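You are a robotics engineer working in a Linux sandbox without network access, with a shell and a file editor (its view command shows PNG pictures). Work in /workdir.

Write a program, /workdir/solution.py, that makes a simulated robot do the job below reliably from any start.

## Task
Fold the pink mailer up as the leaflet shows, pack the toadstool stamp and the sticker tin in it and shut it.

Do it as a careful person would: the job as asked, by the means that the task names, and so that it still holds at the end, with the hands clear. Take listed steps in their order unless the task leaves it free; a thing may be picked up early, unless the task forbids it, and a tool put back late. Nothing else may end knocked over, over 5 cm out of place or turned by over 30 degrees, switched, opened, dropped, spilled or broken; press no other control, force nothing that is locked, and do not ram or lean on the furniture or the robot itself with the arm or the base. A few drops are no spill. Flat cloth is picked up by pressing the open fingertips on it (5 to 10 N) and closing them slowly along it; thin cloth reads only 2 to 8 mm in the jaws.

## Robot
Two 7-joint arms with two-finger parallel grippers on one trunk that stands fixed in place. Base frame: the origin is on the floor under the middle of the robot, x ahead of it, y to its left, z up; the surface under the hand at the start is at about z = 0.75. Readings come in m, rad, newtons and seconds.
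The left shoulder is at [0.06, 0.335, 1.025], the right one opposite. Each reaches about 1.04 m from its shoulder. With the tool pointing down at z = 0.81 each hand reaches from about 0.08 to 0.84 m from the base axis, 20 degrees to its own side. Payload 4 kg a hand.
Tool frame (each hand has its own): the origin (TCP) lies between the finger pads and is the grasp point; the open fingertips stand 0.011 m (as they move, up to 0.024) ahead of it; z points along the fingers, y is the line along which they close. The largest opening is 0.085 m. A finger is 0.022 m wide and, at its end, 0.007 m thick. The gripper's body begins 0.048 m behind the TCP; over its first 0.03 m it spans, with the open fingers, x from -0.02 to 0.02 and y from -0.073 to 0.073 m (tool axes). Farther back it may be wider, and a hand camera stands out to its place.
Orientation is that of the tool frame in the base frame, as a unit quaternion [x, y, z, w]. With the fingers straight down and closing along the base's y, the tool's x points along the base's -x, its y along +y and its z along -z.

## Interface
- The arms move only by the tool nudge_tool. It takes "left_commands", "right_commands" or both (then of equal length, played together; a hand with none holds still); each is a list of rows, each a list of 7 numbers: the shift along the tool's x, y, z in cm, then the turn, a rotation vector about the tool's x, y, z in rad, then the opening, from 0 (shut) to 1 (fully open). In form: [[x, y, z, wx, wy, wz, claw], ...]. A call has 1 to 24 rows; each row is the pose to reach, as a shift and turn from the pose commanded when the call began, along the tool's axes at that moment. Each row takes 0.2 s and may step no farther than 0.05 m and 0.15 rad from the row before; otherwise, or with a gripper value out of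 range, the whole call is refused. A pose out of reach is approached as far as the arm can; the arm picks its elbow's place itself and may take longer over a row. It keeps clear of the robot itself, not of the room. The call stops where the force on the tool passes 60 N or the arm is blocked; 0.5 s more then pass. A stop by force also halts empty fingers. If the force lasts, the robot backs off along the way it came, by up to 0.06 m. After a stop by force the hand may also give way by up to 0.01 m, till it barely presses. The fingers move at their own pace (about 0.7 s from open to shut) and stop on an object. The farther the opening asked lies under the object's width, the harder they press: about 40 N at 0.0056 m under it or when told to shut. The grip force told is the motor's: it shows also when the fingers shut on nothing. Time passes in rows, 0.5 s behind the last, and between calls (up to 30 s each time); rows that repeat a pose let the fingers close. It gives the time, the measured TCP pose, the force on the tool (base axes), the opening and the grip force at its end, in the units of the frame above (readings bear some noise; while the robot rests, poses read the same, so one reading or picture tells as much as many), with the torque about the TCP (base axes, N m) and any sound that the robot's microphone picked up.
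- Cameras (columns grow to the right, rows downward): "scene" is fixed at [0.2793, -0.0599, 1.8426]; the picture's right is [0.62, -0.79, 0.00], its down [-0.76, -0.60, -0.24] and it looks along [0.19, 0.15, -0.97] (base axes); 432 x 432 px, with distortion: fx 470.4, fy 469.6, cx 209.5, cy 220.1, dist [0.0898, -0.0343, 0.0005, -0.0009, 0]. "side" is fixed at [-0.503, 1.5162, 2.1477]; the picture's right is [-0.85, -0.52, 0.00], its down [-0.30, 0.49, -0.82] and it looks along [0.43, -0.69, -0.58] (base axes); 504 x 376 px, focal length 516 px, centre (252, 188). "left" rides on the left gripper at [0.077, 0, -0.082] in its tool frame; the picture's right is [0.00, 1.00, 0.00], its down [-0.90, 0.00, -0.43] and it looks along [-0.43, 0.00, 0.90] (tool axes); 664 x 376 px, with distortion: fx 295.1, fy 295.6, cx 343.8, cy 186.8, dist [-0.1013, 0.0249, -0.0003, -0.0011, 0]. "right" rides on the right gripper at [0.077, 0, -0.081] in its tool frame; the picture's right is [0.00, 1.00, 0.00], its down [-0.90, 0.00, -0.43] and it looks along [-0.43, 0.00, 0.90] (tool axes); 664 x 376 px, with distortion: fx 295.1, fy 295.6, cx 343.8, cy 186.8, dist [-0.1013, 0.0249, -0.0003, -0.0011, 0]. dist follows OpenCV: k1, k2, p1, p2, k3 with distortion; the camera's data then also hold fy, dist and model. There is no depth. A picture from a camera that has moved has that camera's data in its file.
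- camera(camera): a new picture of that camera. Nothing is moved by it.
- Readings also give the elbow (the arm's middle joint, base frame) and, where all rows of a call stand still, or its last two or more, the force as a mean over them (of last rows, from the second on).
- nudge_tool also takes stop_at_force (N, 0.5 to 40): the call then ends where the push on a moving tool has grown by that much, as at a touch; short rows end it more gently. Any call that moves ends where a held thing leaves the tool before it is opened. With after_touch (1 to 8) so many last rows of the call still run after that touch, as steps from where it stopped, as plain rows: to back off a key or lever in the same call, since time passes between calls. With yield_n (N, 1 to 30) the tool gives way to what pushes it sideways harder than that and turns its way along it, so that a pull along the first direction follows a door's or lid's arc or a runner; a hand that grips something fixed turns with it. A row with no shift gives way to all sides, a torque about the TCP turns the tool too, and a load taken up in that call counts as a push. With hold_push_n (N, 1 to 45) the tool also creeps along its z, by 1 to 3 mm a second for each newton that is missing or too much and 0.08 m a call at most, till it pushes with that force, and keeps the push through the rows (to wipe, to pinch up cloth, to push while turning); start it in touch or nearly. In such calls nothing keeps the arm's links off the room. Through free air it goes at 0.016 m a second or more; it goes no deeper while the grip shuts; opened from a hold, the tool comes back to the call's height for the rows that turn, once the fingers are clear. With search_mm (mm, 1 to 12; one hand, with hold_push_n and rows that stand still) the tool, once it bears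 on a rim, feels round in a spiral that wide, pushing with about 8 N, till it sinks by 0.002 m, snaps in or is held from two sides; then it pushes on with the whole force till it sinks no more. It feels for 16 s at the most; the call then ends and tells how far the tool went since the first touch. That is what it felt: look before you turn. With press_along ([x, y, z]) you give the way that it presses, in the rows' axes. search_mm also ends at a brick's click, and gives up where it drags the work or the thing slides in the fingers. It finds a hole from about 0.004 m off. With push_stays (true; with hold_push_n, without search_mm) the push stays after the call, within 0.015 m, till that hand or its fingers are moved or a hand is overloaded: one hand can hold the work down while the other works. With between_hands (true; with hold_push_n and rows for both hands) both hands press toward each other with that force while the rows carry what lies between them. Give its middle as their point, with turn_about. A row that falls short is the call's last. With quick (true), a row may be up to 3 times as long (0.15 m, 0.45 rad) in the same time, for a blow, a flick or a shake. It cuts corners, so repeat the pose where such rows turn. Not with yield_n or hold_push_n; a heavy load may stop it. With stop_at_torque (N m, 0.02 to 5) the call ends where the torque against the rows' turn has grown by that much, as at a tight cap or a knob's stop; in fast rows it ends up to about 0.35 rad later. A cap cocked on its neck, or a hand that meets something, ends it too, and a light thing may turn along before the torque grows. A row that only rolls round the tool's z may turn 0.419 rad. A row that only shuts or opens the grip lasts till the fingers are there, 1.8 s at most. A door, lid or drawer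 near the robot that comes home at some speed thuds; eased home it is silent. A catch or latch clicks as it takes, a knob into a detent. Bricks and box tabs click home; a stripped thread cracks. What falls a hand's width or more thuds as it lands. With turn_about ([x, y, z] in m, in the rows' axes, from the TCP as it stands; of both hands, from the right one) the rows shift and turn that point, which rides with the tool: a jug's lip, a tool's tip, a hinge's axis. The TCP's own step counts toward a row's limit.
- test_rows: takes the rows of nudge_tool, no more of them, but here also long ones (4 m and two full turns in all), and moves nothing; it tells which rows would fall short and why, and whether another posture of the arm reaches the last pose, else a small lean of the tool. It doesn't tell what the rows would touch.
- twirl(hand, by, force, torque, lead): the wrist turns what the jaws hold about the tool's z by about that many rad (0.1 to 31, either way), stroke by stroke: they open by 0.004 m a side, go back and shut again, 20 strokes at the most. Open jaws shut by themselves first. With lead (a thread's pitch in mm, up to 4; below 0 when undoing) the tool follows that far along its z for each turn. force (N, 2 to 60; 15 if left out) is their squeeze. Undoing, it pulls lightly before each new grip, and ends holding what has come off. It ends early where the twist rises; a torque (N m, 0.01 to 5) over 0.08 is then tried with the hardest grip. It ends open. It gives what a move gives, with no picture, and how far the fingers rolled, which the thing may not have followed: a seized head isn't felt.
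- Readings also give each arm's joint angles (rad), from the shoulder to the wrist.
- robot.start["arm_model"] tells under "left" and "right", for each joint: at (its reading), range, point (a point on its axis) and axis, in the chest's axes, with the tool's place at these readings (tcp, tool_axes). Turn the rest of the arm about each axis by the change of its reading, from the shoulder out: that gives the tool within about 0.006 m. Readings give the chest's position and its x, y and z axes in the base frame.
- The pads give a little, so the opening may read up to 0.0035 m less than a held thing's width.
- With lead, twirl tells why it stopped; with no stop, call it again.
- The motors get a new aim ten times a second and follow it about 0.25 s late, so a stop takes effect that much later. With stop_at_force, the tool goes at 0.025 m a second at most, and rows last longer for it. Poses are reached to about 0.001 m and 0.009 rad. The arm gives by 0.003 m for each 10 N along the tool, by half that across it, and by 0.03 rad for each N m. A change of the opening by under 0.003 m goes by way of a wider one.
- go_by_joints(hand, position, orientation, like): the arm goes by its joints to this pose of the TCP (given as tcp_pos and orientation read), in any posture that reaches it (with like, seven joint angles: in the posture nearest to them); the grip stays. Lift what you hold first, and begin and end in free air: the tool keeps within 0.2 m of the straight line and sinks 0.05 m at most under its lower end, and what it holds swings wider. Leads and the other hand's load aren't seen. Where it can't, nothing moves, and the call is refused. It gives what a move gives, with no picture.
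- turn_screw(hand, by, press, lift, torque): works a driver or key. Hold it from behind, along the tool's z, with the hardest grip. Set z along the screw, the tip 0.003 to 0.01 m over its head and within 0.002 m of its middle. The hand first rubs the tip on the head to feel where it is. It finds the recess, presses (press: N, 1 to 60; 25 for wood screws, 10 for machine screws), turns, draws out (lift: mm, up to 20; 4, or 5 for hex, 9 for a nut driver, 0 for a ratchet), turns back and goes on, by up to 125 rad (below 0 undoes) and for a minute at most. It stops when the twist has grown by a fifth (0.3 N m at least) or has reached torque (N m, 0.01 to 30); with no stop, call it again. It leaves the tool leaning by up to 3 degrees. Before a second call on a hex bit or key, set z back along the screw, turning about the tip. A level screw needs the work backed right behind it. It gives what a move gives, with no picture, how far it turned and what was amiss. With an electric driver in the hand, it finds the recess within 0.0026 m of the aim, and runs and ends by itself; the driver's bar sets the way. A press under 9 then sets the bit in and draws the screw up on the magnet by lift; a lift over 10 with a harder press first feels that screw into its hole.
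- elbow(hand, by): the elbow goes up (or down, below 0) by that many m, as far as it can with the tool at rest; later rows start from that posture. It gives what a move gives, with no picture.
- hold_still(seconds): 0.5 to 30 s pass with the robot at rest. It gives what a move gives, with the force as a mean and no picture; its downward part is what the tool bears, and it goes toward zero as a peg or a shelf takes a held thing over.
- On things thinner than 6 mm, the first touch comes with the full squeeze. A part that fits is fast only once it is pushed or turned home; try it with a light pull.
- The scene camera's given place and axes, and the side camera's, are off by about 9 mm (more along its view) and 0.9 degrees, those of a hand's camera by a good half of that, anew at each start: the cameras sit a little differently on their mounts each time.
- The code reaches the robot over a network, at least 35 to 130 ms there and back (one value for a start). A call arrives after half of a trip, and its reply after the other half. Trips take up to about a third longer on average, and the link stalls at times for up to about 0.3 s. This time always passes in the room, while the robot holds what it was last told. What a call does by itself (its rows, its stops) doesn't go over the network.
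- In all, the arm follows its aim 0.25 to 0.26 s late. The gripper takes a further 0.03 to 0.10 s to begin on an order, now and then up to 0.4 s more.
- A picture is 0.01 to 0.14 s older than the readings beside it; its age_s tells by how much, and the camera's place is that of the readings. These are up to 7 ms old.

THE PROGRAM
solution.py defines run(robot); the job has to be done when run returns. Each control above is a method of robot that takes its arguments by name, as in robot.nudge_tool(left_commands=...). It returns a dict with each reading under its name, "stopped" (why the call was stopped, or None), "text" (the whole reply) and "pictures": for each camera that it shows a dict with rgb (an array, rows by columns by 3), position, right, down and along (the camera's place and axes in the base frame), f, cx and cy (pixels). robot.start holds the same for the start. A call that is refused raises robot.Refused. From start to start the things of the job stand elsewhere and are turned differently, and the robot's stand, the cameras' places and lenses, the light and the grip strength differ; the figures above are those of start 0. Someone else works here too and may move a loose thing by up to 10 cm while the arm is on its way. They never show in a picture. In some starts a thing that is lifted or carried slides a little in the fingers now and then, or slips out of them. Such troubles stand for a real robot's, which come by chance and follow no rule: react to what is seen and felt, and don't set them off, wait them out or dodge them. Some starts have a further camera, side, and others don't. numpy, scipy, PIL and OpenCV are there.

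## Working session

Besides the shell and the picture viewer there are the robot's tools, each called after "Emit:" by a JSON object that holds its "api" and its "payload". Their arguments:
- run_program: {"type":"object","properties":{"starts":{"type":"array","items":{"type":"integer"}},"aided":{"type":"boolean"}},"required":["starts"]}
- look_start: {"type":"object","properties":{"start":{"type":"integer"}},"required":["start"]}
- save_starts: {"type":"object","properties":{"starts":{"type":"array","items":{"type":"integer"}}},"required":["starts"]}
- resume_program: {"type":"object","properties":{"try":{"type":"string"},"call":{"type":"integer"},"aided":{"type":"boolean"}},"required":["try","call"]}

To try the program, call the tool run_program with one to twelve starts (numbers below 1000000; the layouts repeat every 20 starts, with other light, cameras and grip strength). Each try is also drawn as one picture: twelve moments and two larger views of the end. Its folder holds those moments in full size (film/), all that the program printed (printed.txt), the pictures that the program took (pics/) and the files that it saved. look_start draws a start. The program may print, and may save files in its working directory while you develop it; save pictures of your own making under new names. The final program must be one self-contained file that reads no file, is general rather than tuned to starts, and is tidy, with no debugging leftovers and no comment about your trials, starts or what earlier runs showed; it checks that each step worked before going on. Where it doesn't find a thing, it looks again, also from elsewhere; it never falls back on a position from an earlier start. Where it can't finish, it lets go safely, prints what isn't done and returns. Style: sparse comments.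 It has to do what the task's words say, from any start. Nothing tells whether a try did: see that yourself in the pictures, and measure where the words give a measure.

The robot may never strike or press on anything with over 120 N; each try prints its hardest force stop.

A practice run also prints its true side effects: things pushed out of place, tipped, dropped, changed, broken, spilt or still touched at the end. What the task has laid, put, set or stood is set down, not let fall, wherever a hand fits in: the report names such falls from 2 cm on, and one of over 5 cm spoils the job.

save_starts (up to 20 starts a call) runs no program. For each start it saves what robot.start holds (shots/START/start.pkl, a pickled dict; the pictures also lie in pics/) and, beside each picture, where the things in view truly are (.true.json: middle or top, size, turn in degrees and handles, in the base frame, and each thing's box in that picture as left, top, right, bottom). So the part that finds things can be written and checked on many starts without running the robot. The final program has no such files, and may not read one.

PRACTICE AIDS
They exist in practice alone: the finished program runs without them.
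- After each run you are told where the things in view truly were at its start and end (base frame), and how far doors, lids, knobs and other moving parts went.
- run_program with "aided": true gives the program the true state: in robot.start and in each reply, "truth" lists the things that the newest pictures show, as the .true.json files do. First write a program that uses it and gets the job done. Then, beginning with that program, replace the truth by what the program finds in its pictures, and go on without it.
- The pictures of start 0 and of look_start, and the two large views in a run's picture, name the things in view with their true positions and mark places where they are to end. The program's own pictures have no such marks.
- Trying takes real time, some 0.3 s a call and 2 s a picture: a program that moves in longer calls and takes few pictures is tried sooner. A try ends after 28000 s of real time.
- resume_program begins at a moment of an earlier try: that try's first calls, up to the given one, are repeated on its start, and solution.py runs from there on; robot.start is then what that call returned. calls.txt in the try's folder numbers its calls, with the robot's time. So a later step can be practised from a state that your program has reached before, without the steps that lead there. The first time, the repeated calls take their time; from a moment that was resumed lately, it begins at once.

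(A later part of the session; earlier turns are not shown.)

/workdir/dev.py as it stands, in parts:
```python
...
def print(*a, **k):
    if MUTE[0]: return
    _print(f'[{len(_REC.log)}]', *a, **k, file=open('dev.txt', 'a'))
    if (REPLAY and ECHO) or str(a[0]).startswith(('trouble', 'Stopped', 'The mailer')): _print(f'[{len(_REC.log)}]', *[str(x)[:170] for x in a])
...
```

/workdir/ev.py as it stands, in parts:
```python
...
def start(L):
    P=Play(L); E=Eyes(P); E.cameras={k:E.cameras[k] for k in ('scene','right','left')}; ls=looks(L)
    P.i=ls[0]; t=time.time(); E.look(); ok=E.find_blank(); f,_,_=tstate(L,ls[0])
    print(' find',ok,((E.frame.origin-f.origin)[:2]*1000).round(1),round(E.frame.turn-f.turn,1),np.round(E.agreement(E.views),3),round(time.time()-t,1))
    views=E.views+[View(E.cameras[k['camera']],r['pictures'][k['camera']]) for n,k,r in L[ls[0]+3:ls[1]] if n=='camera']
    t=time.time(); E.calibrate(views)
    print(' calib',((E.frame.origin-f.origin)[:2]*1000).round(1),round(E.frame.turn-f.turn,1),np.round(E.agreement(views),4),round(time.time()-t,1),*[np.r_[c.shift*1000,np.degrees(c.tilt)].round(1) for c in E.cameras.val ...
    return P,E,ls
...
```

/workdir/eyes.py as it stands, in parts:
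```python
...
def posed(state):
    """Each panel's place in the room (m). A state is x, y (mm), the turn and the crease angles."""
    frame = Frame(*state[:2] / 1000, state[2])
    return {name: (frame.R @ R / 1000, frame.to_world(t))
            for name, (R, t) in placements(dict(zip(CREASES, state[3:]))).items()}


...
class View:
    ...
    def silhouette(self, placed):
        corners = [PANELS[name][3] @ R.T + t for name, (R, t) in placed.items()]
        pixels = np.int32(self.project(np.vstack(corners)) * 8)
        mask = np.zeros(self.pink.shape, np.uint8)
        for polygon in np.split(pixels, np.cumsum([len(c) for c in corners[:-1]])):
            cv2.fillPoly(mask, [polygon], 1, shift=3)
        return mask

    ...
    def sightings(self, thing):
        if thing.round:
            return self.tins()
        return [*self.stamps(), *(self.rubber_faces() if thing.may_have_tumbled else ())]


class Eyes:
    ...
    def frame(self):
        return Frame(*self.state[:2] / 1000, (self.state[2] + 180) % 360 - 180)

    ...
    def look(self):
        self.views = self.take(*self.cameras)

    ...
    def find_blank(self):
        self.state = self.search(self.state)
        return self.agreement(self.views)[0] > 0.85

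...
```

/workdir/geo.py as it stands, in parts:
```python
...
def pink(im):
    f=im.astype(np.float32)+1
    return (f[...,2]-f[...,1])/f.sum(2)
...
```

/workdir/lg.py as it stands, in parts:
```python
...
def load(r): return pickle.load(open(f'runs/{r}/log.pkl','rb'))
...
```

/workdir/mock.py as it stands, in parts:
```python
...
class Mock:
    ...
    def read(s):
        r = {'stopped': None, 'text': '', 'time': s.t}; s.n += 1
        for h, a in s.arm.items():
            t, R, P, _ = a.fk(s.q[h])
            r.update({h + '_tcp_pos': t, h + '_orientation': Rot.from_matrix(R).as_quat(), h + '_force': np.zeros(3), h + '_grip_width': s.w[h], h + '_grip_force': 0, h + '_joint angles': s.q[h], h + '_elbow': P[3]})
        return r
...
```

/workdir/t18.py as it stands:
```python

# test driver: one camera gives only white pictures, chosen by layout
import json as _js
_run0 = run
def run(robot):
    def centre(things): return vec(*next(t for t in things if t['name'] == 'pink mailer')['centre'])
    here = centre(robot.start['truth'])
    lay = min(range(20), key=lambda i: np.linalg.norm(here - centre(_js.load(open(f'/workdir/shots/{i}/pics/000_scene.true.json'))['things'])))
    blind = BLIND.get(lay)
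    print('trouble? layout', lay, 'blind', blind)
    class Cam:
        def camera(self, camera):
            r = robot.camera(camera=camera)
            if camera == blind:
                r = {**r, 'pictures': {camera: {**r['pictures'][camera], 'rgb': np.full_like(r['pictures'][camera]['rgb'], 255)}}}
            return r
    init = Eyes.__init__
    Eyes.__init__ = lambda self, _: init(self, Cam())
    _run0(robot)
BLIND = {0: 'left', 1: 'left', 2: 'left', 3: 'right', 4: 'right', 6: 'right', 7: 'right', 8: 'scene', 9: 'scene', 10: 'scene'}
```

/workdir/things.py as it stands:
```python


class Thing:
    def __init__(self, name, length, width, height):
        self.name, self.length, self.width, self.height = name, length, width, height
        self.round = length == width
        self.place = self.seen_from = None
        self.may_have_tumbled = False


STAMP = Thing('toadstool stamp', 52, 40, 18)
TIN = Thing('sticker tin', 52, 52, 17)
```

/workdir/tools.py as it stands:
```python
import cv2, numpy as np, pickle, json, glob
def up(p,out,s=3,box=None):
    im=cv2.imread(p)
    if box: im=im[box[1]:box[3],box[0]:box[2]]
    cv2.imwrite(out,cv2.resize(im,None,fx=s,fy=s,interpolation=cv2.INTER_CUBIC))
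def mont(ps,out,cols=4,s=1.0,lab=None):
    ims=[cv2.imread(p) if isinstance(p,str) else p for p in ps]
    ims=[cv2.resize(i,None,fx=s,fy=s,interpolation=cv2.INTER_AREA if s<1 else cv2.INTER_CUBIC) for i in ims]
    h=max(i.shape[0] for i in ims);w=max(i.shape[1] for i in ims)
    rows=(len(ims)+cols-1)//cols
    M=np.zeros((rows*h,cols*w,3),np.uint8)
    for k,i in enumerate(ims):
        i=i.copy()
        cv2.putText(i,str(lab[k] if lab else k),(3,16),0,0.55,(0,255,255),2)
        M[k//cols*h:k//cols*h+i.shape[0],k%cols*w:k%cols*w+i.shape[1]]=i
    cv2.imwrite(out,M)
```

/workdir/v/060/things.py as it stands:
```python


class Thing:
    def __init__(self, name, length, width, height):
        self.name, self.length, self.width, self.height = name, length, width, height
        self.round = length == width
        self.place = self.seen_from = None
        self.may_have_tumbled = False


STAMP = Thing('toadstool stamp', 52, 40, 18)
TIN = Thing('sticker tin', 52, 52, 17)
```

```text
truly, at the start (base frame, m): pink mailer middle [0.438, 0.11, 0.751], turned -86.0 degrees; toadstool stamp middle [0.602, 0.379, 0.759], turned 171.0 degrees; pink mailer inside top [0.442, 0.11, 0.753], turned -86.0 degrees; sticker tin middle [0.493, -0.228, 0.758], turned 48.0 degrees; pink mailer right inner wall middle [0.45, -0.073, 0.751], turned to 0.0 degrees (shut 90.0, open 0.0); pink mailer right wall top middle [0.448, -0.041, 0.751], turned to 0.0 degrees (shut 90.0, open 0.0); pink mailer right back ear middle [0.526, 0.006, 0.751], turned to 0.0 degrees (shut 90.0, open 0.0); pink mailer right outer wall middle [0.446, -0.008, 0.751], turned to -0.0 degrees (shut 90.0, open 0.0); pink mailer right lid wing middle [0.609, 0.021, 0.751], turned to 0.0 degrees (shut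 90.0, open 0.0); pink mailer right front ear middle [0.363, -0.004, 0.751], turned to -0.0 degrees (shut 90.0, open 0.0); pink mailer left inner wall middle [0.427, 0.292, 0.751], turned to 0.0 degrees (shut 90.0, open 0.0); pink mailer left wall top middle [0.429, 0.26, 0.751], turned to 0.0 degrees (shut 90.0, open 0.0); pink mailer left back ear middle [0.513, 0.223, 0.751], turned to 0.0 degrees (shut 90.0, open 0.0); pink mailer left outer wall middle [0.431, 0.227, 0.751], turned to -0.0 degrees (shut 90.0, open 0.0); pink mailer left lid wing middle [0.597, 0.218, 0.751], turned to 0.0 degrees (shut 90.0, open 0.0); pink mailer back wall middle [0.521, 0.115, 0.751], turned to -0.0 degrees (shut 90.0, open 0.0)
truly, at the end (base frame, m): pink mailer middle [0.525, 0.071, 0.751], turned -83.0 degrees; toadstool stamp middle [0.526, 0.116, 0.762], turned 7.0 degrees; pink mailer inside top [0.529, 0.072, 0.753], turned -83.0 degrees; sticker tin middle [0.538, 0.056, 0.761], turned 115.0 degrees; pink mailer right wall top middle [0.536, -0.013, 0.811], turned to 85.2 degrees (shut 90.0, open 0.0); pink mailer left wall top middle [0.515, 0.156, 0.811], turned to 88.2 degrees (shut 90.0, open 0.0); pink mailer right outer wall middle [0.536, -0.017, 0.781], turned to 89.5 degrees (shut 90.0, open 0.0); pink mailer left outer wall middle [0.515, 0.159, 0.781], turned to 89.5 degrees (shut 90.0, open 0.0); pink mailer right lid wing middle [0.535, -0.005, 0.788], turned to 89.8 degrees (shut 90.0, open 0.0); pink mailer left back ear middle [0.544, 0.159, 0.779], turned to 89.5 degrees (shut 90.0, open 0.0); pink mailer left lid wing middle [0.516, 0.148, 0.788], turned to 90.7 degrees (shut 90.0, open 0.0); pink mailer right front ear middle [0.505, -0.017,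 0.78], turned to 89.5 degrees (shut 90.0, open 0.0); pink mailer right inner wall middle [0.535, -0.01, 0.782], turned to 94.2 degrees (shut 90.0, open 0.0); pink mailer left inner wall middle [0.515, 0.152, 0.782], turned to 91.1 degrees (shut 90.0, open 0.0); pink mailer right back ear middle [0.565, -0.01, 0.779], turned to 89.5 degrees (shut 90.0, open 0.0); pink mailer left front ear middle [0.485, 0.152, 0.78], turned to 89.5 degrees (shut 90.0, open 0.0)
truly, parts that move: pink mailer right inner wall turns from 90 (shut) to 0 (open) degrees: 0 at the start, 0 to 109.6 on the way, 94.2 at the end; pink mailer right wall top turns from 90 (shut) to 0 (open) degrees: 0 at the start, -0.8 to 99 on the way, 85.2 at the end; pink mailer right back ear turns from 90 (shut) to 0 (open) degrees: 0 at the start, -34 to 169.9 on the way, 89.5 at the end; pink mailer right outer wall turns from 90 (shut) to 0 (open) degrees: -0 at the start, -0.1 to 90.4 on the way, 89.5 at the end; pink mailer right lid wing turns from 90 (shut) to 0 (open) degrees: 0 at the start, 0 to 172 on the way, 89.8 at the end; pink mailer right front ear turns from 90 (shut) to 0 (open) degrees: -0 at the start, -37.5 to 167.8 on the way, 89.5 at the end; pink mailer left inner wall turns from 90 (shut) to 0 (open) degrees: 0 at the start, 0 to 108.1 on the way, 91.1 at the end; pink mailer left wall top turns from 90 (shut) to 0 (open) degrees: 0 at the start, -0.9 to 99.4 on the way, 88.2 at the end
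[0] trouble? layout 4 blind right
[446] The mailer is folded, packed and shut.
END 525,71 7 t0 bw=91 fw=89 lbe=90 lfe=90 liw=91 llw=91 low=90 lwt=88 l=90 rbe=90 rfe=90 riw=94 rlw=90 row=90 rwt=85 tf=89

start 1006: the program ran to its end; ended at 765 s after 444 calls; force stops 0; side effects: none; picture: runs/066_start1006/film.png
truly, at the start (base frame, m): pink mailer middle [0.306, 0.036, 0.751], turned -76.0 degrees; toadstool stamp middle [0.496, 0.328, 0.759], turned 29.0 degrees; pink mailer inside top [0.31, 0.037, 0.753], turned -76.0 degrees; sticker tin middle [0.362, -0.452, 0.758], turned 68.0 degrees; pink mailer left lid wing middle [0.443, 0.171, 0.751], turned to 0.0 degrees (shut 90.0, open 0.0); pink mailer left back ear middle [0.36, 0.161, 0.751], turned to 0.0 degrees (shut 90.0, open 0.0); pink mailer tuck flap middle [0.541, 0.093, 0.751], turned to -0.0 degrees (shut 90.0, open 0.0); pink mailer lid middle [0.466, 0.075, 0.751], turned to -0.0 degrees (shut 90.0, open 0.0); pink mailer right inner wall middle [0.349, -0.142, 0.751], turned to 0.0 degrees (shut 90.0, open 0.0); pink mailer back wall middle [0.387, 0.056, 0.751], turned to -0.0 degrees (shut 90.0, open 0.0); pink mailer right wall top middle [0.341, -0.11, 0.751], turned to 0.0 degrees (shut 90.0, open 0.0); pink mailer right back ear middle [0.411, -0.05, 0.751], turned to 0.0 degrees (shut 90.0, open 0.0); pink mailer left wall top middle [0.27, 0.183, 0.751], turned to 0.0 degrees (shut 90.0, open 0.0); pink mailer left inner wall middle [0.263, 0.214, 0.751], turned to 0.0 degrees (shut 90.0, open 0.0); pink mailer left outer wall middle [0.278, 0.151, 0.751], turned to -0.0 degrees (shut 90.0, open 0.0); pink mailer right lid wing middle [0.489, -0.021,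 0.751], turned to 0.0 degrees (shut 90.0, open 0.0)
truly, at the end (base frame, m): pink mailer middle [0.531, 0.074, 0.751], turned -86.0 degrees; toadstool stamp middle [0.529, 0.121, 0.762], turned 5.0 degrees; pink mailer inside top [0.535, 0.075, 0.753], turned -86.0 degrees; sticker tin middle [0.528, 0.058, 0.761], turned 132.0 degrees; pink mailer right wall top middle [0.536, -0.011, 0.811], turned to 90.3 degrees (shut 90.0, open 0.0); pink mailer left wall top middle [0.525, 0.159, 0.811], turned to 85.9 degrees (shut 90.0, open 0.0); pink mailer right outer wall middle [0.536, -0.014, 0.781], turned to 89.5 degrees (shut 90.0, open 0.0); pink mailer right lid wing middle [0.536, -0.002, 0.787], turned to 90.5 degrees (shut 90.0, open 0.0); pink mailer right inner wall middle [0.536, -0.007, 0.781], turned to 89.0 degrees (shut 90.0, open 0.0); pink mailer left outer wall middle [0.525, 0.163, 0.781], turned to 89.6 degrees (shut 90.0, open 0.0); pink mailer right front ear middle [0.506, -0.012, 0.78], turned to 89.5 degrees (shut 90.0, open 0.0); pink mailer left lid wing middle [0.526, 0.151, 0.787], turned to 89.9 degrees (shut 90.0, open 0.0); pink mailer right back ear middle [0.566, -0.009, 0.779], turned to 89.5 degrees (shut 90.0, open 0.0); pink mailer left back ear middle [0.554, 0.161, 0.779], turned to 89.5 degrees (shut 90.0, open 0.0); pink mailer left inner wall middle [0.525, 0.156, 0.782], turned to 93.9 degrees (shut 90.0, open 0.0); pink mailer left front ear middle [0.495, 0.157, 0.78], turned to 89.5 degrees (shut 90.0, open 0.0)
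truly, parts that move: pink mailer left lid wing turns from 90 (shut) to 0 (open) degrees: 0 at the start, 0 to 172 on the way, 89.9 at the end; pink mailer left back ear turns from 90 (shut) to 0 (open) degrees: 0 at the start, -34 to 165.1 on the way, 89.5 at the end; pink mailer tuck flap turns from 90 (shut) to 0 (open) degrees: -0 at the start, -0 to 104.1 on the way, 89.2 at the end; pink mailer lid turns from 90 (shut) to 0 (open) degrees: -0 at the start, -6.1 to 90.4 on the way, 90.4 at the end; pink mailer right inner wall turns from 90 (shut) to 0 (open) degrees: 0 at the start, 0 to 109.3 on the way, 89 at the end; pink mailer back wall turns from 90 (shut) to 0 (open) degrees: -0 at the start, -0 to 151 on the way, 91.2 at the end; pink mailer right wall top turns from 90 (shut) to 0 (open) degrees: 0 at the start, -0.9 to 98.9 on the way, 90.3 at the end; pink mailer right back ear turns from 90 (shut) to 0 (open) degrees: 0 at the start, -34 to 166.4 on the way, 89.5 at the end
[0] trouble? layout 6 blind right
[444] The mailer is folded, packed and shut.
END 531,74 4 t0 bw=91 fw=89 lbe=90 lfe=90 liw=94 llw=90 low=90 lwt=86 l=90 rbe=90 rfe=90 riw=89 rlw=90 row=90 rwt=90 tf=89

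start 1007: the program ran to its end; ended at 787 s after 438 calls; force stops 0; side effects: none; picture: runs/066_start1007/film.png
truly, at the start (base frame, m): pink mailer middle [0.475, -0.044, 0.751], turned -135.0 degrees; toadstool stamp middle [0.542, 0.329, 0.759], turned -115.0 degrees; pink mailer inside top [0.478, -0.047, 0.753], turned -135.0 degrees; sticker tin middle [0.445, -0.306, 0.758], turned 140.0 degrees; pink mailer right back ear middle [0.457, -0.179, 0.751], turned to 0.0 degrees (shut 90.0, open 0.0); pink mailer right outer wall middle [0.392, -0.128, 0.751], turned to -0.0 degrees (shut 90.0, open 0.0); pink mailer right wall top middle [0.369, -0.151, 0.751], turned to 0.0 degrees (shut 90.0, open 0.0); pink mailer right inner wall middle [0.347, -0.174, 0.751], turned to 0.0 degrees (shut 90.0, open 0.0); pink mailer right lid wing middle [0.523, -0.23, 0.751], turned to 0.0 degrees (shut 90.0, open 0.0); pink mailer back wall middle [0.534, -0.103, 0.751], turned to -0.0 degrees (shut 90.0, open 0.0); pink mailer right front ear middle [0.341, -0.064, 0.751], turned to -0.0 degrees (shut 90.0, open 0.0); pink mailer left front ear middle [0.494, 0.09, 0.751], turned to -0.0 degrees (shut 90.0, open 0.0); pink mailer lid middle [0.592, -0.16, 0.751], turned to -0.0 degrees (shut 90.0, open 0.0); pink mailer front wall middle [0.417, 0.014, 0.751], turned to 0.0 degrees (shut 90.0, open 0.0); pink mailer left outer wall middle [0.558, 0.04, 0.751], turned to -0.0 degrees (shut 90.0, open 0.0); pink mailer left wall top middle [0.581, 0.063, 0.751], turned to 0.0 degrees (shut 90.0, open 0.0)
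truly, at the end (base frame, m): pink mailer middle [0.524, 0.067, 0.751], turned -86.0 degrees; toadstool stamp middle [0.523, 0.112, 0.762], turned -175.0 degrees; pink mailer inside top [0.528, 0.068, 0.753], turned -86.0 degrees; pink mailer right wall top middle [0.529, -0.018, 0.81], turned to 90.8 degrees (shut 90.0, open 0.0); pink mailer left wall top middle [0.519, 0.152, 0.81], turned to 91.2 degrees (shut 90.0, open 0.0); pink mailer right outer wall middle [0.529, -0.021, 0.781], turned to 89.5 degrees (shut 90.0, open 0.0); pink mailer left outer wall middle [0.518, 0.156, 0.781], turned to 89.5 degrees (shut 90.0, open 0.0); pink mailer right lid wing middle [0.529, -0.009, 0.787], turned to 90.5 degrees (shut 90.0, open 0.0); pink mailer left back ear middle [0.548, 0.154, 0.779], turned to 89.5 degrees (shut 90.0, open 0.0); pink mailer left lid wing middle [0.52, 0.144, 0.787], turned to 91.4 degrees (shut 90.0, open 0.0); pink mailer right inner wall middle [0.529, -0.014, 0.781], turned to 88.5 degrees (shut 90.0, open 0.0); pink mailer right front ear middle [0.499, -0.02, 0.78], turned to 89.5 degrees (shut 90.0, open 0.0); pink mailer left inner wall middle [0.519, 0.149, 0.781], turned to 88.1 degrees (shut 90.0, open 0.0); pink mailer left front ear middle [0.488, 0.15, 0.78], turned to 89.5 degrees (shut 90.0, open 0.0); pink mailer lid middle [0.524, 0.067, 0.808], turned to 91.3 degrees (shut 90.0, open 0.0); pink mailer back wall middle [0.577, 0.071, 0.781], turned to 91.2 degrees (shut 90.0, open 0.0)
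truly, parts that move: pink mailer right back ear turns from 90 (shut) to 0 (open) degrees: 0 at the start, -37.7 to 165.1 on the way, 89.5 at the end; pink mailer right outer wall turns from 90 (shut) to 0 (open) degrees: -0 at the start, -0 to 90.4 on the way, 89.5 at the end; pink mailer right wall top turns from 90 (shut) to 0 (open) degrees: 0 at the start, -0.9 to 99.4 on the way, 90.8 at the end; pink mailer right inner wall turns from 90 (shut) to 0 (open) degrees: 0 at the start, 0 to 99.2 on the way, 88.5 at the end; pink mailer right lid wing turns from 90 (shut) to 0 (open) degrees: 0 at the start, 0 to 172 on the way, 90.5 at the end; pink mailer back wall turns from 90 (shut) to 0 (open) degrees: -0 at the start, -0 to 152.1 on the way, 91.2 at the end; pink mailer right front ear turns from 90 (shut) to 0 (open) degrees: -0 at the start, -39.9 to 171.8 on the way, 89.5 at the end; pink mailer left front ear turns from 90 (shut) to 0 (open) degrees: -0 at the start, -39.9 to 172 on the way, 89.5 at the end
[0] trouble? layout 7 blind right
[438] The mailer is folded, packed and shut.
END 524,67 4 t0 bw=91 fw=89 lbe=90 lfe=90 liw=88 llw=91 low=90 lwt=91 l=91 rbe=90 rfe=90 riw=88 rlw=90 row=90 rwt=91 tf=88

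start 1008: the program ran to its end; ended at 812 s after 438 calls; force stops 0; side effects: none; picture: runs/066_start1008/film.png
truly, at the start (base frame, m): pink mailer middle [0.47, 0.014, 0.751], turned -59.0 degrees; toadstool stamp middle [0.463, 0.25, 0.759], turned -178.0 degrees; pink mailer inside top [0.473, 0.016, 0.753], turned -59.0 degrees; sticker tin middle [0.489, -0.269, 0.758], turned -115.0 degrees; pink mailer right inner wall middle [0.564, -0.143, 0.751], turned to 0.0 degrees (shut 90.0, open 0.0); pink mailer right wall top middle [0.547, -0.115, 0.751], turned to 0.0 degrees (shut 90.0, open 0.0); pink mailer right front ear middle [0.455, -0.121, 0.751], turned to -0.0 degrees (shut 90.0, open 0.0); pink mailer right outer wall middle [0.53, -0.087, 0.751], turned to -0.0 degrees (shut 90.0, open 0.0); pink mailer left wall top middle [0.393, 0.144, 0.751], turned to 0.0 degrees (shut 90.0, open 0.0); pink mailer left inner wall middle [0.376, 0.172, 0.751], turned to 0.0 degrees (shut 90.0, open 0.0); pink mailer left outer wall middle [0.41, 0.116, 0.751], turned to -0.0 degrees (shut 90.0, open 0.0); pink mailer left back ear middle [0.485, 0.149, 0.751], turned to 0.0 degrees (shut 90.0, open 0.0); pink mailer right back ear middle [0.596, -0.037, 0.751], turned to 0.0 degrees (shut 90.0, open 0.0); pink mailer front wall middle [0.399, -0.028, 0.751], turned to 0.0 degrees (shut 90.0, open 0.0); pink mailer left front ear middle [0.344, 0.066, 0.751], turned to -0.0 degrees (shut 90.0, open 0.0); pink mailer left lid wing middle [0.561, 0.183, 0.751], turned to 0.0 degrees (shut 90.0, open 0.0)
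truly, at the end (base frame, m): pink mailer middle [0.527, 0.072, 0.751], turned -85.0 degrees; toadstool stamp middle [0.525, 0.117, 0.762], turned 6.0 degrees; pink mailer inside top [0.531, 0.072, 0.753], turned -85.0 degrees; sticker tin middle [0.526, 0.054, 0.761], turned -50.0 degrees; pink mailer right wall top middle [0.535, -0.013, 0.811], turned to 89.8 degrees (shut 90.0, open 0.0); pink mailer left wall top middle [0.519, 0.157, 0.81], turned to 90.8 degrees (shut 90.0, open 0.0); pink mailer right outer wall middle [0.535, -0.016, 0.781], turned to 89.5 degrees (shut 90.0, open 0.0); pink mailer right lid wing middle [0.535, -0.004, 0.787], turned to 90.6 degrees (shut 90.0, open 0.0); pink mailer left outer wall middle [0.519, 0.16, 0.781], turned to 89.5 degrees (shut 90.0, open 0.0); pink mailer right front ear middle [0.505, -0.016, 0.78], turned to 89.5 degrees (shut 90.0, open 0.0); pink mailer right inner wall middle [0.534, -0.009, 0.782], turned to 89.5 degrees (shut 90.0, open 0.0); pink mailer left back ear middle [0.549, 0.159, 0.779], turned to 89.5 degrees (shut 90.0, open 0.0); pink mailer left lid wing middle [0.521, 0.148, 0.787], turned to 91.1 degrees (shut 90.0, open 0.0); pink mailer right back ear middle [0.564, -0.01, 0.779], turned to 89.5 degrees (shut 90.0, open 0.0); pink mailer left inner wall middle [0.52, 0.153, 0.781], turned to 88.5 degrees (shut 90.0, open 0.0); pink mailer left front ear middle [0.489, 0.154, 0.78], turned to 89.5 degrees (shut 90.0, open 0.0)
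truly, parts that move: pink mailer right inner wall turns from 90 (shut) to 0 (open) degrees: 0 at the start, 0 to 98.7 on the way, 89.5 at the end; pink mailer right wall top turns from 90 (shut) to 0 (open) degrees: 0 at the start, -0.9 to 99.2 on the way, 89.8 at the end; pink mailer right front ear turns from 90 (shut) to 0 (open) degrees: -0 at the start, -39.4 to 172 on the way, 89.5 at the end; pink mailer right outer wall turns from 90 (shut) to 0 (open) degrees: -0 at the start, -0.1 to 90.4 on the way, 89.5 at the end; pink mailer left wall top turns from 90 (shut) to 0 (open) degrees: 0 at the start, -0.8 to 99.1 on the way, 90.8 at the end; pink mailer left inner wall turns from 90 (shut) to 0 (open) degrees: 0 at the start, 0 to 107 on the way, 88.5 at the end; pink mailer left outer wall turns from 90 (shut) to 0 (open) degrees: -0 at the start, -0.1 to 90.4 on the way, 89.5 at the end; pink mailer left back ear turns from 90 (shut) to 0 (open) degrees: 0 at the start, -37.1 to 163.9 on the way, 89.5 at the end
[0] trouble? layout 8 blind scene
[438] The mailer is folded, packed and shut.
END 527,72 5 t0 bw=91 fw=89 lbe=90 lfe=90 liw=88 llw=91 low=90 lwt=91 l=91 rbe=90 rfe=90 riw=90 rlw=91 row=90 rwt=90 tf=88

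start 1009: the program ran to its end; ended at 805 s after 434 calls; force stops 0; side effects: none; picture: runs/066_start1009/film.png
truly, at the start (base frame, m): pink mailer middle [0.449, 0.018, 0.751], turned 3.0 degrees; toadstool stamp middle [0.37, 0.422, 0.759], turned 1.0 degrees; pink mailer inside top [0.449, 0.022, 0.753], turned 3.0 degrees; sticker tin middle [0.473, -0.186, 0.758], turned 130.0 degrees; pink mailer right front ear middle [0.561, -0.058, 0.751], turned to -0.0 degrees (shut 90.0, open 0.0); pink mailer front wall middle [0.453, -0.064, 0.751], turned to 0.0 degrees (shut 90.0, open 0.0); pink mailer tuck flap middle [0.437, 0.26, 0.751], turned to -0.0 degrees (shut 90.0, open 0.0); pink mailer lid middle [0.441, 0.183, 0.751], turned to -0.0 degrees (shut 90.0, open 0.0); pink mailer right lid wing middle [0.539, 0.188, 0.751], turned to 0.0 degrees (shut 90.0, open 0.0); pink mailer left front ear middle [0.344, -0.068, 0.751], turned to -0.0 degrees (shut 90.0, open 0.0); pink mailer right outer wall middle [0.567, 0.024, 0.751], turned to -0.0 degrees (shut 90.0, open 0.0); pink mailer left lid wing middle [0.343, 0.178, 0.751], turned to 0.0 degrees (shut 90.0, open 0.0); pink mailer back wall middle [0.445, 0.101, 0.751], turned to -0.0 degrees (shut 90.0, open 0.0); pink mailer right back ear middle [0.553, 0.105, 0.751], turned to 0.0 degrees (shut 90.0, open 0.0); pink mailer right wall top middle [0.6, 0.025, 0.751], turned to 0.0 degrees (shut 90.0, open 0.0); mailer leaflet middle [0.781, -0.046, 0.883], turned -101.0 degrees
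truly, at the end (base frame, m): pink mailer middle [0.522, 0.079, 0.751], turned -85.0 degrees; toadstool stamp middle [0.517, 0.125, 0.762], turned -174.0 degrees; pink mailer inside top [0.526, 0.079, 0.753], turned -85.0 degrees; sticker tin middle [0.524, 0.063, 0.761], turned -165.0 degrees; pink mailer right wall top middle [0.53, -0.006, 0.811], turned to 90.1 degrees (shut 90.0, open 0.0); pink mailer left wall top middle [0.515, 0.164, 0.811], turned to 89.0 degrees (shut 90.0, open 0.0); pink mailer right outer wall middle [0.53, -0.009, 0.781], turned to 89.5 degrees (shut 90.0, open 0.0); pink mailer left outer wall middle [0.515, 0.167, 0.781], turned to 89.5 degrees (shut 90.0, open 0.0); pink mailer right lid wing middle [0.531, 0.002, 0.787], turned to 89.3 degrees (shut 90.0, open 0.0); pink mailer left back ear middle [0.545, 0.166, 0.779], turned to 89.5 degrees (shut 90.0, open 0.0); pink mailer left lid wing middle [0.517, 0.155, 0.787], turned to 91.2 degrees (shut 90.0, open 0.0); pink mailer right inner wall middle [0.53, -0.002, 0.782], turned to 89.2 degrees (shut 90.0, open 0.0); pink mailer right front ear middle [0.5, -0.009, 0.78], turned to 89.5 degrees (shut 90.0, open 0.0); pink mailer left inner wall middle [0.515, 0.16, 0.782], turned to 90.3 degrees (shut 90.0, open 0.0); pink mailer right back ear middle [0.56, -0.003, 0.779], turned to 89.5 degrees (shut 90.0, open 0.0); pink mailer left front ear middle [0.485, 0.161, 0.78], turned to 89.5 degrees (shut 90.0, open 0.0)
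truly, parts that move: pink mailer right front ear turns from 90 (shut) to 0 (open) degrees: -0 at the start, -40.3 to 171.8 on the way, 89.5 at the end; pink mailer front wall turns from 90 (shut) to 0 (open) degrees: 0 at the start, 0 to 153 on the way, 90.2 at the end; pink mailer tuck flap turns from 90 (shut) to 0 (open) degrees: -0 at the start, -0 to 103.8 on the way, 87.8 at the end; pink mailer lid turns from 90 (shut) to 0 (open) degrees: -0 at the start, -5.6 to 91.7 on the way, 91.7 at the end; pink mailer right lid wing turns from 90 (shut) to 0 (open) degrees: 0 at the start, 0 to 172 on the way, 89.3 at the end; pink mailer left front ear turns from 90 (shut) to 0 (open) degrees: -0 at the start, -40.3 to 170.5 on the way, 89.5 at the end; pink mailer right outer wall turns from 90 (shut) to 0 (open) degrees: -0 at the start, -0.1 to 90.4 on the way, 89.5 at the end; pink mailer left lid wing turns from 90 (shut) to 0 (open) degrees: 0 at the start, 0 to 172 on the way, 91.2 at the end
[0] trouble? layout 9 blind scene
[434] The mailer is folded, packed and shut.
END 522,79 5 t0 bw=90 fw=90 lbe=90 lfe=90 liw=90 llw=91 low=90 lwt=89 l=92 rbe=90 rfe=90 riw=89 rlw=89 row=90 rwt=90 tf=88
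```

```bash
cd /workdir && ./summ.sh 066 && grep -h "picked" runs/066_start*/dev.txt | cut -c1-70 | awk '{printf "%s %s %s F=%s%s%s%s | ", $1,$3,$4,$(NF-3),$(NF-2),$(NF-1),$NF; if (NR%4==0) print ""}' | cut -c1-220; head -12 runs/066_start125/dev.txt | cut -c1-160; python3 ends.py 066; mkdir -p v/066 && cp core.py model.py things.py eyes.py steps.py job.py v/066/
```

```text
== runs/066_start1000 152
[0] trouble? layout 0 blind left
[250]   STOP stopped in row 8 (right hand): the held thing left the tool; the commanded pose is now the measured one
[432] The mailer is folded, packed and shut.
      2 lock the right inner wall
      2 lock the left inner wall
== runs/066_start1001 165
[0] trouble? layout 1 blind left
[440]   STOP stopped in row 5 (right hand): the held thing left the tool; the commanded pose is now the measured one
[453] The mailer is folded, packed and shut.
      2 lock the right inner wall
      2 lock the left inner wall
== runs/066_start1002 155
[0] trouble? layout 2 blind left
[435]   STOP stopped in row 3 (right hand): the held thing left the tool; the commanded pose is now the measured one
[447] The mailer is folded, packed and shut.
      2 lock the right inner wall
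      2 lock the left inner wall
== runs/066_start1003 163
[0] trouble? layout 3 blind right
[441] The mailer is folded, packed and shut.
      2 lock the right inner wall
      2 lock the left inner wall
== runs/066_start1004 164
[0] trouble? layout 4 blind right
[446] The mailer is folded, packed and shut.
      2 lock the right inner wall
      2 lock the left inner wall
== runs/066_start1006 161
[0] trouble? layout 6 blind right
[444] The mailer is folded, packed and shut.
      2 lock the right inner wall
      2 lock the left inner wall
== runs/066_start1007 154
[0] trouble? layout 7 blind right
[300]   STOP stopped in row 3 (left hand): the held thing left the tool; the commanded pose is now the measured one
[424]   STOP stopped in row 13 (right hand): the held thing left the tool; the commanded pose is now the measured one
[438] The mailer is folded, packed and shut.
      2 lock the right inner wall
      2 lock the left inner wall
== runs/066_start1008 156
[0] trouble? layout 8 blind scene
[260]   STOP stopped in row 4 (right hand): the held thing left the tool; the commanded pose is now the measured one
[261]   STOP stopped in row 1 (right hand): the held thing left the tool; the commanded pose is now the measured one
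[425]   STOP stopped in row 13 (right hand): the held thing left the tool; the commanded pose is now the measured one
[438] The mailer is folded, packed and shut.
      2 lock the right inner wall
      2 lock the left inner wall
== runs/066_start1009 158
[0] trouble? layout 9 blind scene
[434] The mailer is folded, packed and shut.
      2 lock the right inner wall
      2 lock the left inner wall
== runs/066_start125 156
[0] trouble? layout 5 blind None
[21] trouble when trying to move the toadstool stamp out of the way: the toadstool stamp is not where it was
[310]   STOP stopped in row 4 (left hand): the held thing left the tool; the commanded pose is now the measured one
[439]   STOP stopped in row 5 (right hand): the held thing left the tool; the commanded pose is now the measured one
[451] The mailer is folded, packed and shut.
      2 move the toadstool stamp out of the way
      2 lock the right inner wall
      2 lock the left inner wall
[21] 40.0 l F=-0.20.2]506,-5-3 | [320] 39.9 l F=0.2]527,694t0 | [348] 52.0 r F=-0.10.1]527,724 | [21] 40.0 l F=-0.0.2]539,5525 | 
[35] 51.3 r F=0.2]539,55253t | [343] 39.9 l F=]524,683t0 | [369] 51.5 r F=523,703t0bw | [23] 39.9 l F=]409,38-3t0 | 
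[38] 52.0 r F=0.2]409,38-3t0 | [337] 39.8 l F=-0.1]526,714t0 | [363] 51.9 r F=0.7]526,734t0 | [20] 39.9 l F=0.4]386,-7924t | 
[34] 52.0 r F=]386,-7924t | [332] 39.8 l F=]530,725t0 | [358] 51.9 r F=0.2]530,745t0 | [23] 39.9 l F=]438,1104t0 | 
[38] 52.1 r F=0.6]438,1104t0 | [336] 40.1 l F=521,696t0lb | [363] 52.1 r F=521,726t0lb | [21] 39.9 l F=]306,3614t0 | 
[322] 40.2 l F=0.3]528,724t0 | [361] 52.2 r F=-0.30.2]528,744 | [22] 40.0 l F=-0.30.9]475,-44- | [36] 51.8 r F=-0.]475,-44-45 | 
[328] 39.8 l F=-0.1]523,704t0 | [354] 51.8 r F=0.2]523,734t0 | [21] 40.0 l F=]470,1431t0 | [35] 52.2 r F=-0.20.1]470,1431 | 
[326] 39.9 l F=]524,714t0 | [354] 52.2 r F=524,744t0bw | [21] 51.2 r F=]449,1893t0 | [323] 40.2 l F=0.]521,725 | 
[351] 51.3 r F=0.5]521,735t0 | [37] 40.1 l F=-0.1]426,-31-2t | [336] 40.0 l F=0.2]529,705t0 | [367] 51.9 r F=-0.1-0.1]529,735 | 
[0] trouble? layout 5 blind None
[15] SEEN 426,-32 -2 1.000
[15] > move the toadstool stamp out of the way
[21] trouble when trying to move the toadstool stamp out of the way: the toadstool stamp is not where it was
[27] SEEN 426,-32 -2 1.000
[32] > move the toadstool stamp out of the way
[37] picked 40.1 l [410.7  63.6   4.2] F [-0.  -0.1 -0.1] 426,-31 -2 t0 
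[40] set l [455.2  61.4   3.9] F [ 0.1 -0.6  0.5] 426,-31 -2 t0 
[48] SEEN 425,-32 -2 1.000
[48] > slide the mailer within reach
[53] squeeze r [145.3  79.   -0.3] F [ 4.4 -0.3  1.2] 426,-31 -3 t0 
[53] squeeze l [145.3  79.8  -0.4] F [ 4.9 -1.   2.4] 426,-31 -3 t0 
```

View /workdir/pics/ends.png

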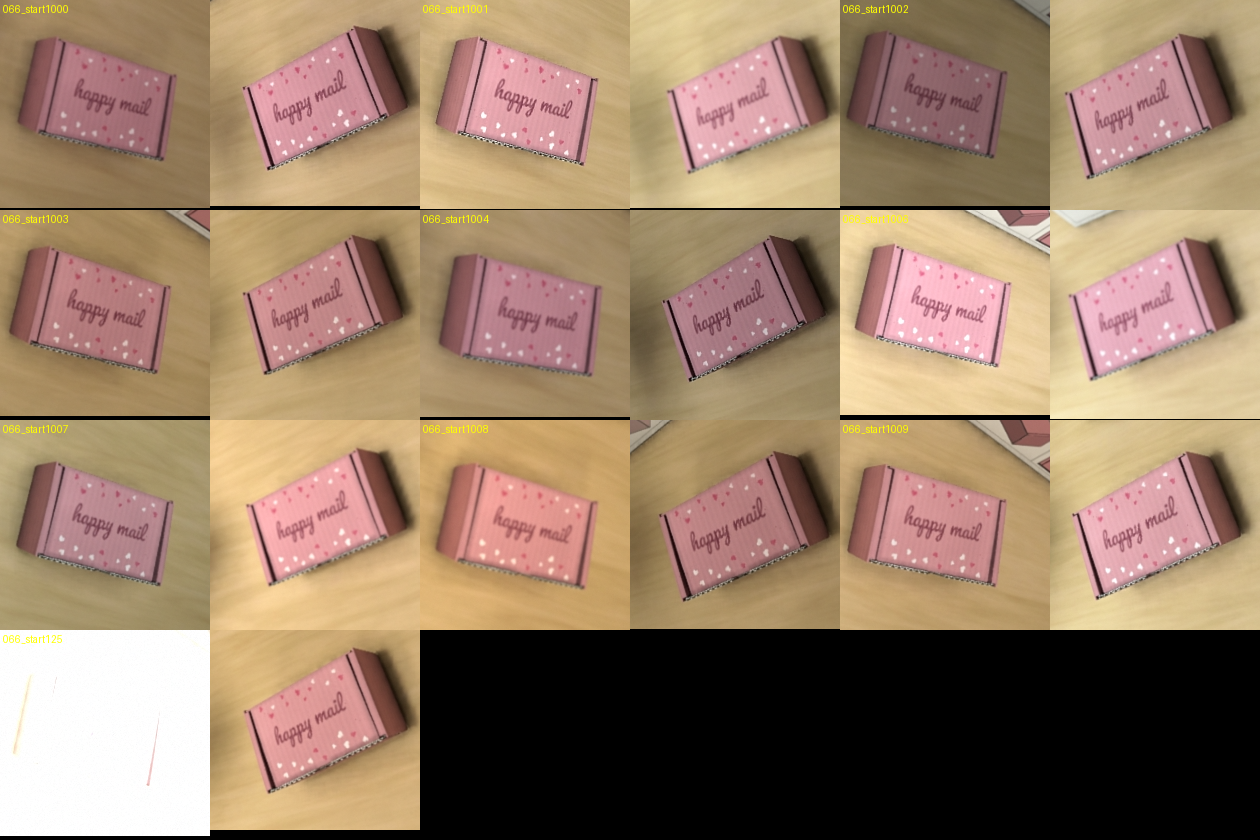

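```bash
cd /workdir && cat > ev5.py <<'E'
import sys,pickle,glob,json
exec(''.join(open(f).read() for f in ('core.py','model.py','things.py','eyes.py')))
class Play:
    def __init__(s,d): s.d=d
    def camera(s,camera): return s.d
for i in range(int(sys.argv[1]),int(sys.argv[2])):
    d=pickle.load(open(f'shots/{i}/start.pkl','rb')); T={}; per={}
    for c in ('scene','right','left'):
        per[c]={t['name']:t for t in json.load(open(f'shots/{i}/pics/000_{c}.true.json'))['things']}; T.update(per[c])
    E=Eyes(Play(d)); E.look(); ok=E.find_blank(); m=T['pink mailer']
    err=(E.frame.origin[:2]-m['centre'][:2])*1000; dt=(E.frame.turn-m['yaw']-90+180)%360-180
    out=''
    if not ok or np.linalg.norm(err)>25 or abs(dt)>4 or len(E.views)<3: out+=f' BLANK {ok} {err.round()} {dt:.0f} {len(E.views)}'
    for v,c in zip(E.views,('scene','right','left')):
        mask=cv2.erode(v.silhouette(posed(E.state)),np.ones((15,15)))>0
        n=(v.pink|v.wood)[mask].sum()
        if n>500 and v.pink[mask].sum()/n<.97: out+=f' {c} pinkshare {v.pink[mask].sum()/n:.2f}'
        for th in (STAMP,TIN):
            C=[(q,p) for q,p in v.sightings(th) if .2<p.origin[0]<.73 and abs(p.origin[1])<.62]; t=T.get(th.name)
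            good=[p for q,p in C if t and np.linalg.norm(p.origin[:2]-t['centre'][:2])<.04]
            if len(good)<len(C): out+=f' FALSE-{th.name[:4]}-{c}'+str([(int(q),p.origin[:2].round(2).tolist()) for q,p in C])
            if not good and th.name in per[c]: out+=f' miss-{th.name[:4]}-{c}'
    if out: print(i,out,flush=True)
E
(python3 ev5.py 1000 1050 > /tmp/e5a.txt 2>&1 &  python3 ev5.py 1050 1100 > /tmp/e5b.txt 2>&1; wait); cat /tmp/e5a.txt /tmp/e5b.txt
```

```text
1000  miss-toad-right miss-stic-left
1001  miss-toad-right miss-toad-left miss-stic-left
1002  miss-toad-scene miss-toad-right miss-stic-left
1003  miss-toad-right
1004  miss-toad-right miss-stic-left
1005  miss-toad-scene miss-stic-scene miss-toad-right miss-stic-left
1006  FALSE-stic-scene[(278, [0.39, -0.49])] miss-stic-scene miss-toad-right miss-stic-right miss-stic-left
1007  miss-toad-scene miss-stic-scene
1008  miss-toad-right
1009  miss-toad-right miss-toad-left
1010  miss-toad-right miss-stic-left
1011  miss-toad-right miss-stic-left
1012  miss-stic-left
1013  miss-toad-scene miss-toad-right miss-toad-left miss-stic-left
1014  miss-stic-scene miss-toad-right
1015  miss-toad-scene miss-stic-scene miss-toad-right miss-stic-left
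1016  miss-toad-right
1017  miss-toad-right
1018  miss-stic-left
1019  miss-stic-scene miss-toad-right miss-toad-left miss-stic-left
1020  miss-toad-scene miss-toad-right miss-stic-left
1021  miss-toad-scene miss-toad-right miss-toad-left miss-stic-left
1022  miss-toad-scene miss-stic-scene miss-toad-right miss-toad-left miss-stic-left
1023  miss-toad-right miss-stic-left
1024  miss-toad-right miss-stic-left
1025  miss-toad-right miss-stic-left
1026  miss-toad-scene miss-toad-right miss-stic-right miss-stic-left
1027  miss-toad-right miss-stic-left
1028  miss-stic-left
1029  miss-toad-right miss-toad-left miss-stic-left
1030  miss-toad-right
1031  miss-toad-right miss-stic-right miss-stic-left
1032  miss-toad-right miss-stic-left
1033  miss-toad-scene miss-toad-right miss-stic-right miss-stic-left
1034  miss-toad-scene miss-stic-scene miss-toad-right miss-stic-left
1035  miss-toad-scene miss-toad-right miss-stic-left
1036  miss-toad-right
1037  miss-stic-scene miss-toad-right miss-stic-right
1038  miss-toad-scene miss-toad-left miss-stic-left
1039  miss-stic-scene miss-toad-right miss-stic-left
1040  miss-toad-scene miss-toad-right miss-stic-left
1041  miss-toad-scene miss-stic-scene miss-toad-left miss-stic-left
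1042  miss-toad-scene miss-toad-right miss-toad-left
1043  miss-toad-scene miss-toad-right miss-toad-left
1044  miss-stic-scene miss-stic-left
1045  miss-toad-right miss-stic-left
1046  miss-toad-scene miss-toad-right miss-stic-left
1047  miss-stic-left
1048  miss-toad-scene miss-stic-scene miss-toad-right miss-stic-left
1049  miss-toad-right miss-toad-left miss-stic-left
1050  miss-toad-right miss-stic-right miss-stic-left
1051  miss-toad-scene miss-toad-right miss-stic-right miss-stic-left
1052  miss-stic-scene miss-toad-right miss-stic-left
1053  miss-toad-scene miss-toad-right miss-toad-left miss-stic-left
1054  miss-stic-scene miss-toad-right miss-toad-left miss-stic-left
1055  miss-toad-right miss-stic-left
1056  miss-toad-scene miss-toad-right
1057  miss-toad-right miss-toad-left miss-stic-left
1058  miss-stic-left
1059  miss-stic-scene miss-toad-right miss-toad-left
1060  miss-stic-left
1061  miss-toad-scene miss-stic-scene miss-toad-right miss-toad-left
1062  miss-toad-scene miss-stic-scene miss-toad-right miss-toad-left
1063  miss-toad-right miss-stic-left
1064  miss-stic-scene miss-stic-left
1065  miss-toad-scene miss-toad-right miss-stic-left
1066  miss-toad-right miss-stic-left
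1067  miss-toad-right miss-stic-left
1068  miss-toad-scene miss-toad-right miss-stic-left
1069  miss-toad-right
1070  miss-stic-scene miss-toad-right miss-stic-right
1071  miss-toad-scene miss-toad-right miss-stic-right miss-stic-left
1072  miss-toad-right miss-toad-left miss-stic-left
1073  miss-toad-right miss-toad-left miss-stic-left
1074  miss-stic-scene miss-toad-right miss-stic-left
1075  FALSE-toad-scene[(1191, [0.5, 0.44])] miss-toad-scene miss-toad-right miss-stic-left
1076  miss-toad-right miss-stic-left
1077  FALSE-toad-right[(1498, [0.71, -0.03])] miss-toad-right
1078  miss-toad-right miss-stic-right miss-stic-left
1079  miss-stic-scene miss-toad-right miss-stic-left
1080  miss-toad-scene miss-toad-right miss-stic-left
1081  miss-toad-scene miss-toad-right miss-toad-left miss-stic-left
1082  scene pinkshare 0.97 miss-stic-scene miss-toad-right miss-toad-left
1083  miss-toad-right miss-toad-left
1084  miss-stic-left
1085  miss-toad-scene miss-toad-right miss-stic-left
1086  miss-toad-right miss-stic-left
1087  miss-toad-scene miss-toad-right
1088  miss-toad-right
1089  miss-toad-right miss-toad-left miss-stic-left
1090  miss-toad-right miss-stic-left
1091  miss-toad-right miss-stic-right
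1092  miss-toad-right miss-stic-left
1093  miss-toad-scene
1094  miss-toad-right miss-toad-left miss-stic-left
1095  miss-toad-right miss-stic-left
1096  miss-toad-scene miss-toad-right
1097  miss-toad-right
1098  miss-stic-left
1099  miss-stic-scene miss-toad-right miss-stic-left
```

```bash
cd /workdir && python3 - <<'E'
import re,json,cv2,numpy as np
from tools import mont
ims=[];lab=[]
for line in open('/tmp/e5a.txt').read().splitlines()+open('/tmp/e5b.txt').read().splitlines():
    i=int(line.split()[0])
    for k,c in re.findall(r'miss-(\w+)-(\w+)',line):
        if (k,c) in (('toad','right'),('stic','left')): continue
        T=json.load(open(f'shots/{i}/pics/000_{c}.true.json'))['things']
        t=[t for t in T if t['name'].startswith(k)][0]
        b=[v for kk,v in t.items() if 'box' in kk][0]
        im=cv2.imread(f'shots/{i}/pics/000_{c}.png'); im=cv2.copyMakeBorder(im,60,60,60,60,0)
        x,y=int((b[0]+b[2])/2)+60,int((b[1]+b[3])/2)+60; r=22 if c=='scene' else 44
        ims.append(cv2.resize(im[y-r:y+r,x-r:x+r],(96,96),interpolation=cv2.INTER_CUBIC)); lab.append(f'{i%1000}{c[0]}')
print(len(ims)); mont(ims,'pics/miss.png',cols=13,lab=lab)
E
```

```text
Traceback (most recent call last):
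  File "<stdin>", line 10, in <module>
IndexError: list index out of range
```

View /workdir/pics/miss.png

```text
The path /workdir/pics/miss.png does not exist. Please provide a valid path.
```

```bash
cd /workdir && python3 -c "
import json
d=json.load(open('shots/1005/pics/000_scene.true.json')); print(d.keys()); print([t for t in d['things'] if t['name'].startswith('toad')]); print({k:str(v)[:300] for k,v in d.items() if k!='things'})"
```

```text
dict_keys(['time_s', 'things'])
[{'name': 'toadstool stamp', 'centre': [0.508, 0.376, 0.759], 'size': [0.052, 0.04, 0.018], 'yaw': -102.0, 'tilt': 0, 'foot_top_z': [0.75, 0.768], 'box': [83, 288, 102, 310]}]
{'time_s': '0.0'}
```

```bash
cd /workdir && python3 - <<'E'
import re,json,cv2,numpy as np
from tools import mont
ims=[];lab=[]
for line in open('/tmp/e5a.txt').read().splitlines()+open('/tmp/e5b.txt').read().splitlines():
    i=int(line.split()[0])
    for k,c in re.findall(r'miss-(\w+)-(\w+)',line):
        T=json.load(open(f'shots/{i}/pics/000_{c}.true.json'))['things']
        t=[t for t in T if t['name'].startswith(k)][0]
        if not t.get('box') or (k,c) in (('toad','right'),('stic','left')): continue
        b=t['box']
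        im=cv2.imread(f'shots/{i}/pics/000_{c}.png'); im=cv2.copyMakeBorder(im,60,60,60,60,0)
        x,y=int((b[0]+b[2])/2)+60,int((b[1]+b[3])/2)+60; r=22 if c=='scene' else 44
        ims.append(cv2.resize(im[y-r:y+r,x-r:x+r],(96,96),interpolation=cv2.INTER_CUBIC)); lab.append(f'{i%1000}{c[0]}')
print(len(ims)); mont(ims,'pics/miss.png',cols=13,lab=lab)
E
```

```text
Traceback (most recent call last):
  File "<stdin>", line 13, in <module>
cv2.error: OpenCV(4.12.0) /io/opencv/modules/imgproc/src/resize.cpp:4208: error: (-215:Assertion failed) !ssize.empty() in function 'resize'
```

View /workdir/pics/miss.png

```text
The path /workdir/pics/miss.png does not exist. Please provide a valid path.
```

```bash
cd /workdir && python3 - <<'E'
import re,json,cv2,numpy as np
from tools import mont
ims=[];lab=[];outside=0
for line in open('/tmp/e5a.txt').read().splitlines()+open('/tmp/e5b.txt').read().splitlines():
    i=int(line.split()[0])
    for k,c in re.findall(r'miss-(\w+)-(\w+)',line):
        T=json.load(open(f'shots/{i}/pics/000_{c}.true.json'))['things']
        t=[t for t in T if t['name'].startswith(k)][0]
        if not t.get('box') or (k,c) in (('toad','right'),('stic','left')): continue
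        b=t['box']
        im=cv2.imread(f'shots/{i}/pics/000_{c}.png'); h,w=im.shape[:2]
        x,y=int((b[0]+b[2])/2),int((b[1]+b[3])/2); r=22 if c=='scene' else 44
        if not(0<=x<w and 0<=y<h): outside+=1; continue
        im=cv2.copyMakeBorder(im,60,60,60,60,0); x+=60;y+=60
        ims.append(cv2.resize(im[y-r:y+r,x-r:x+r],(96,96),interpolation=cv2.INTER_CUBIC)); lab.append(f'{i%1000}{c[0]}')
print(len(ims),outside); mont(ims,'pics/miss.png',cols=13,lab=lab)
E
```

```text
73 9
```

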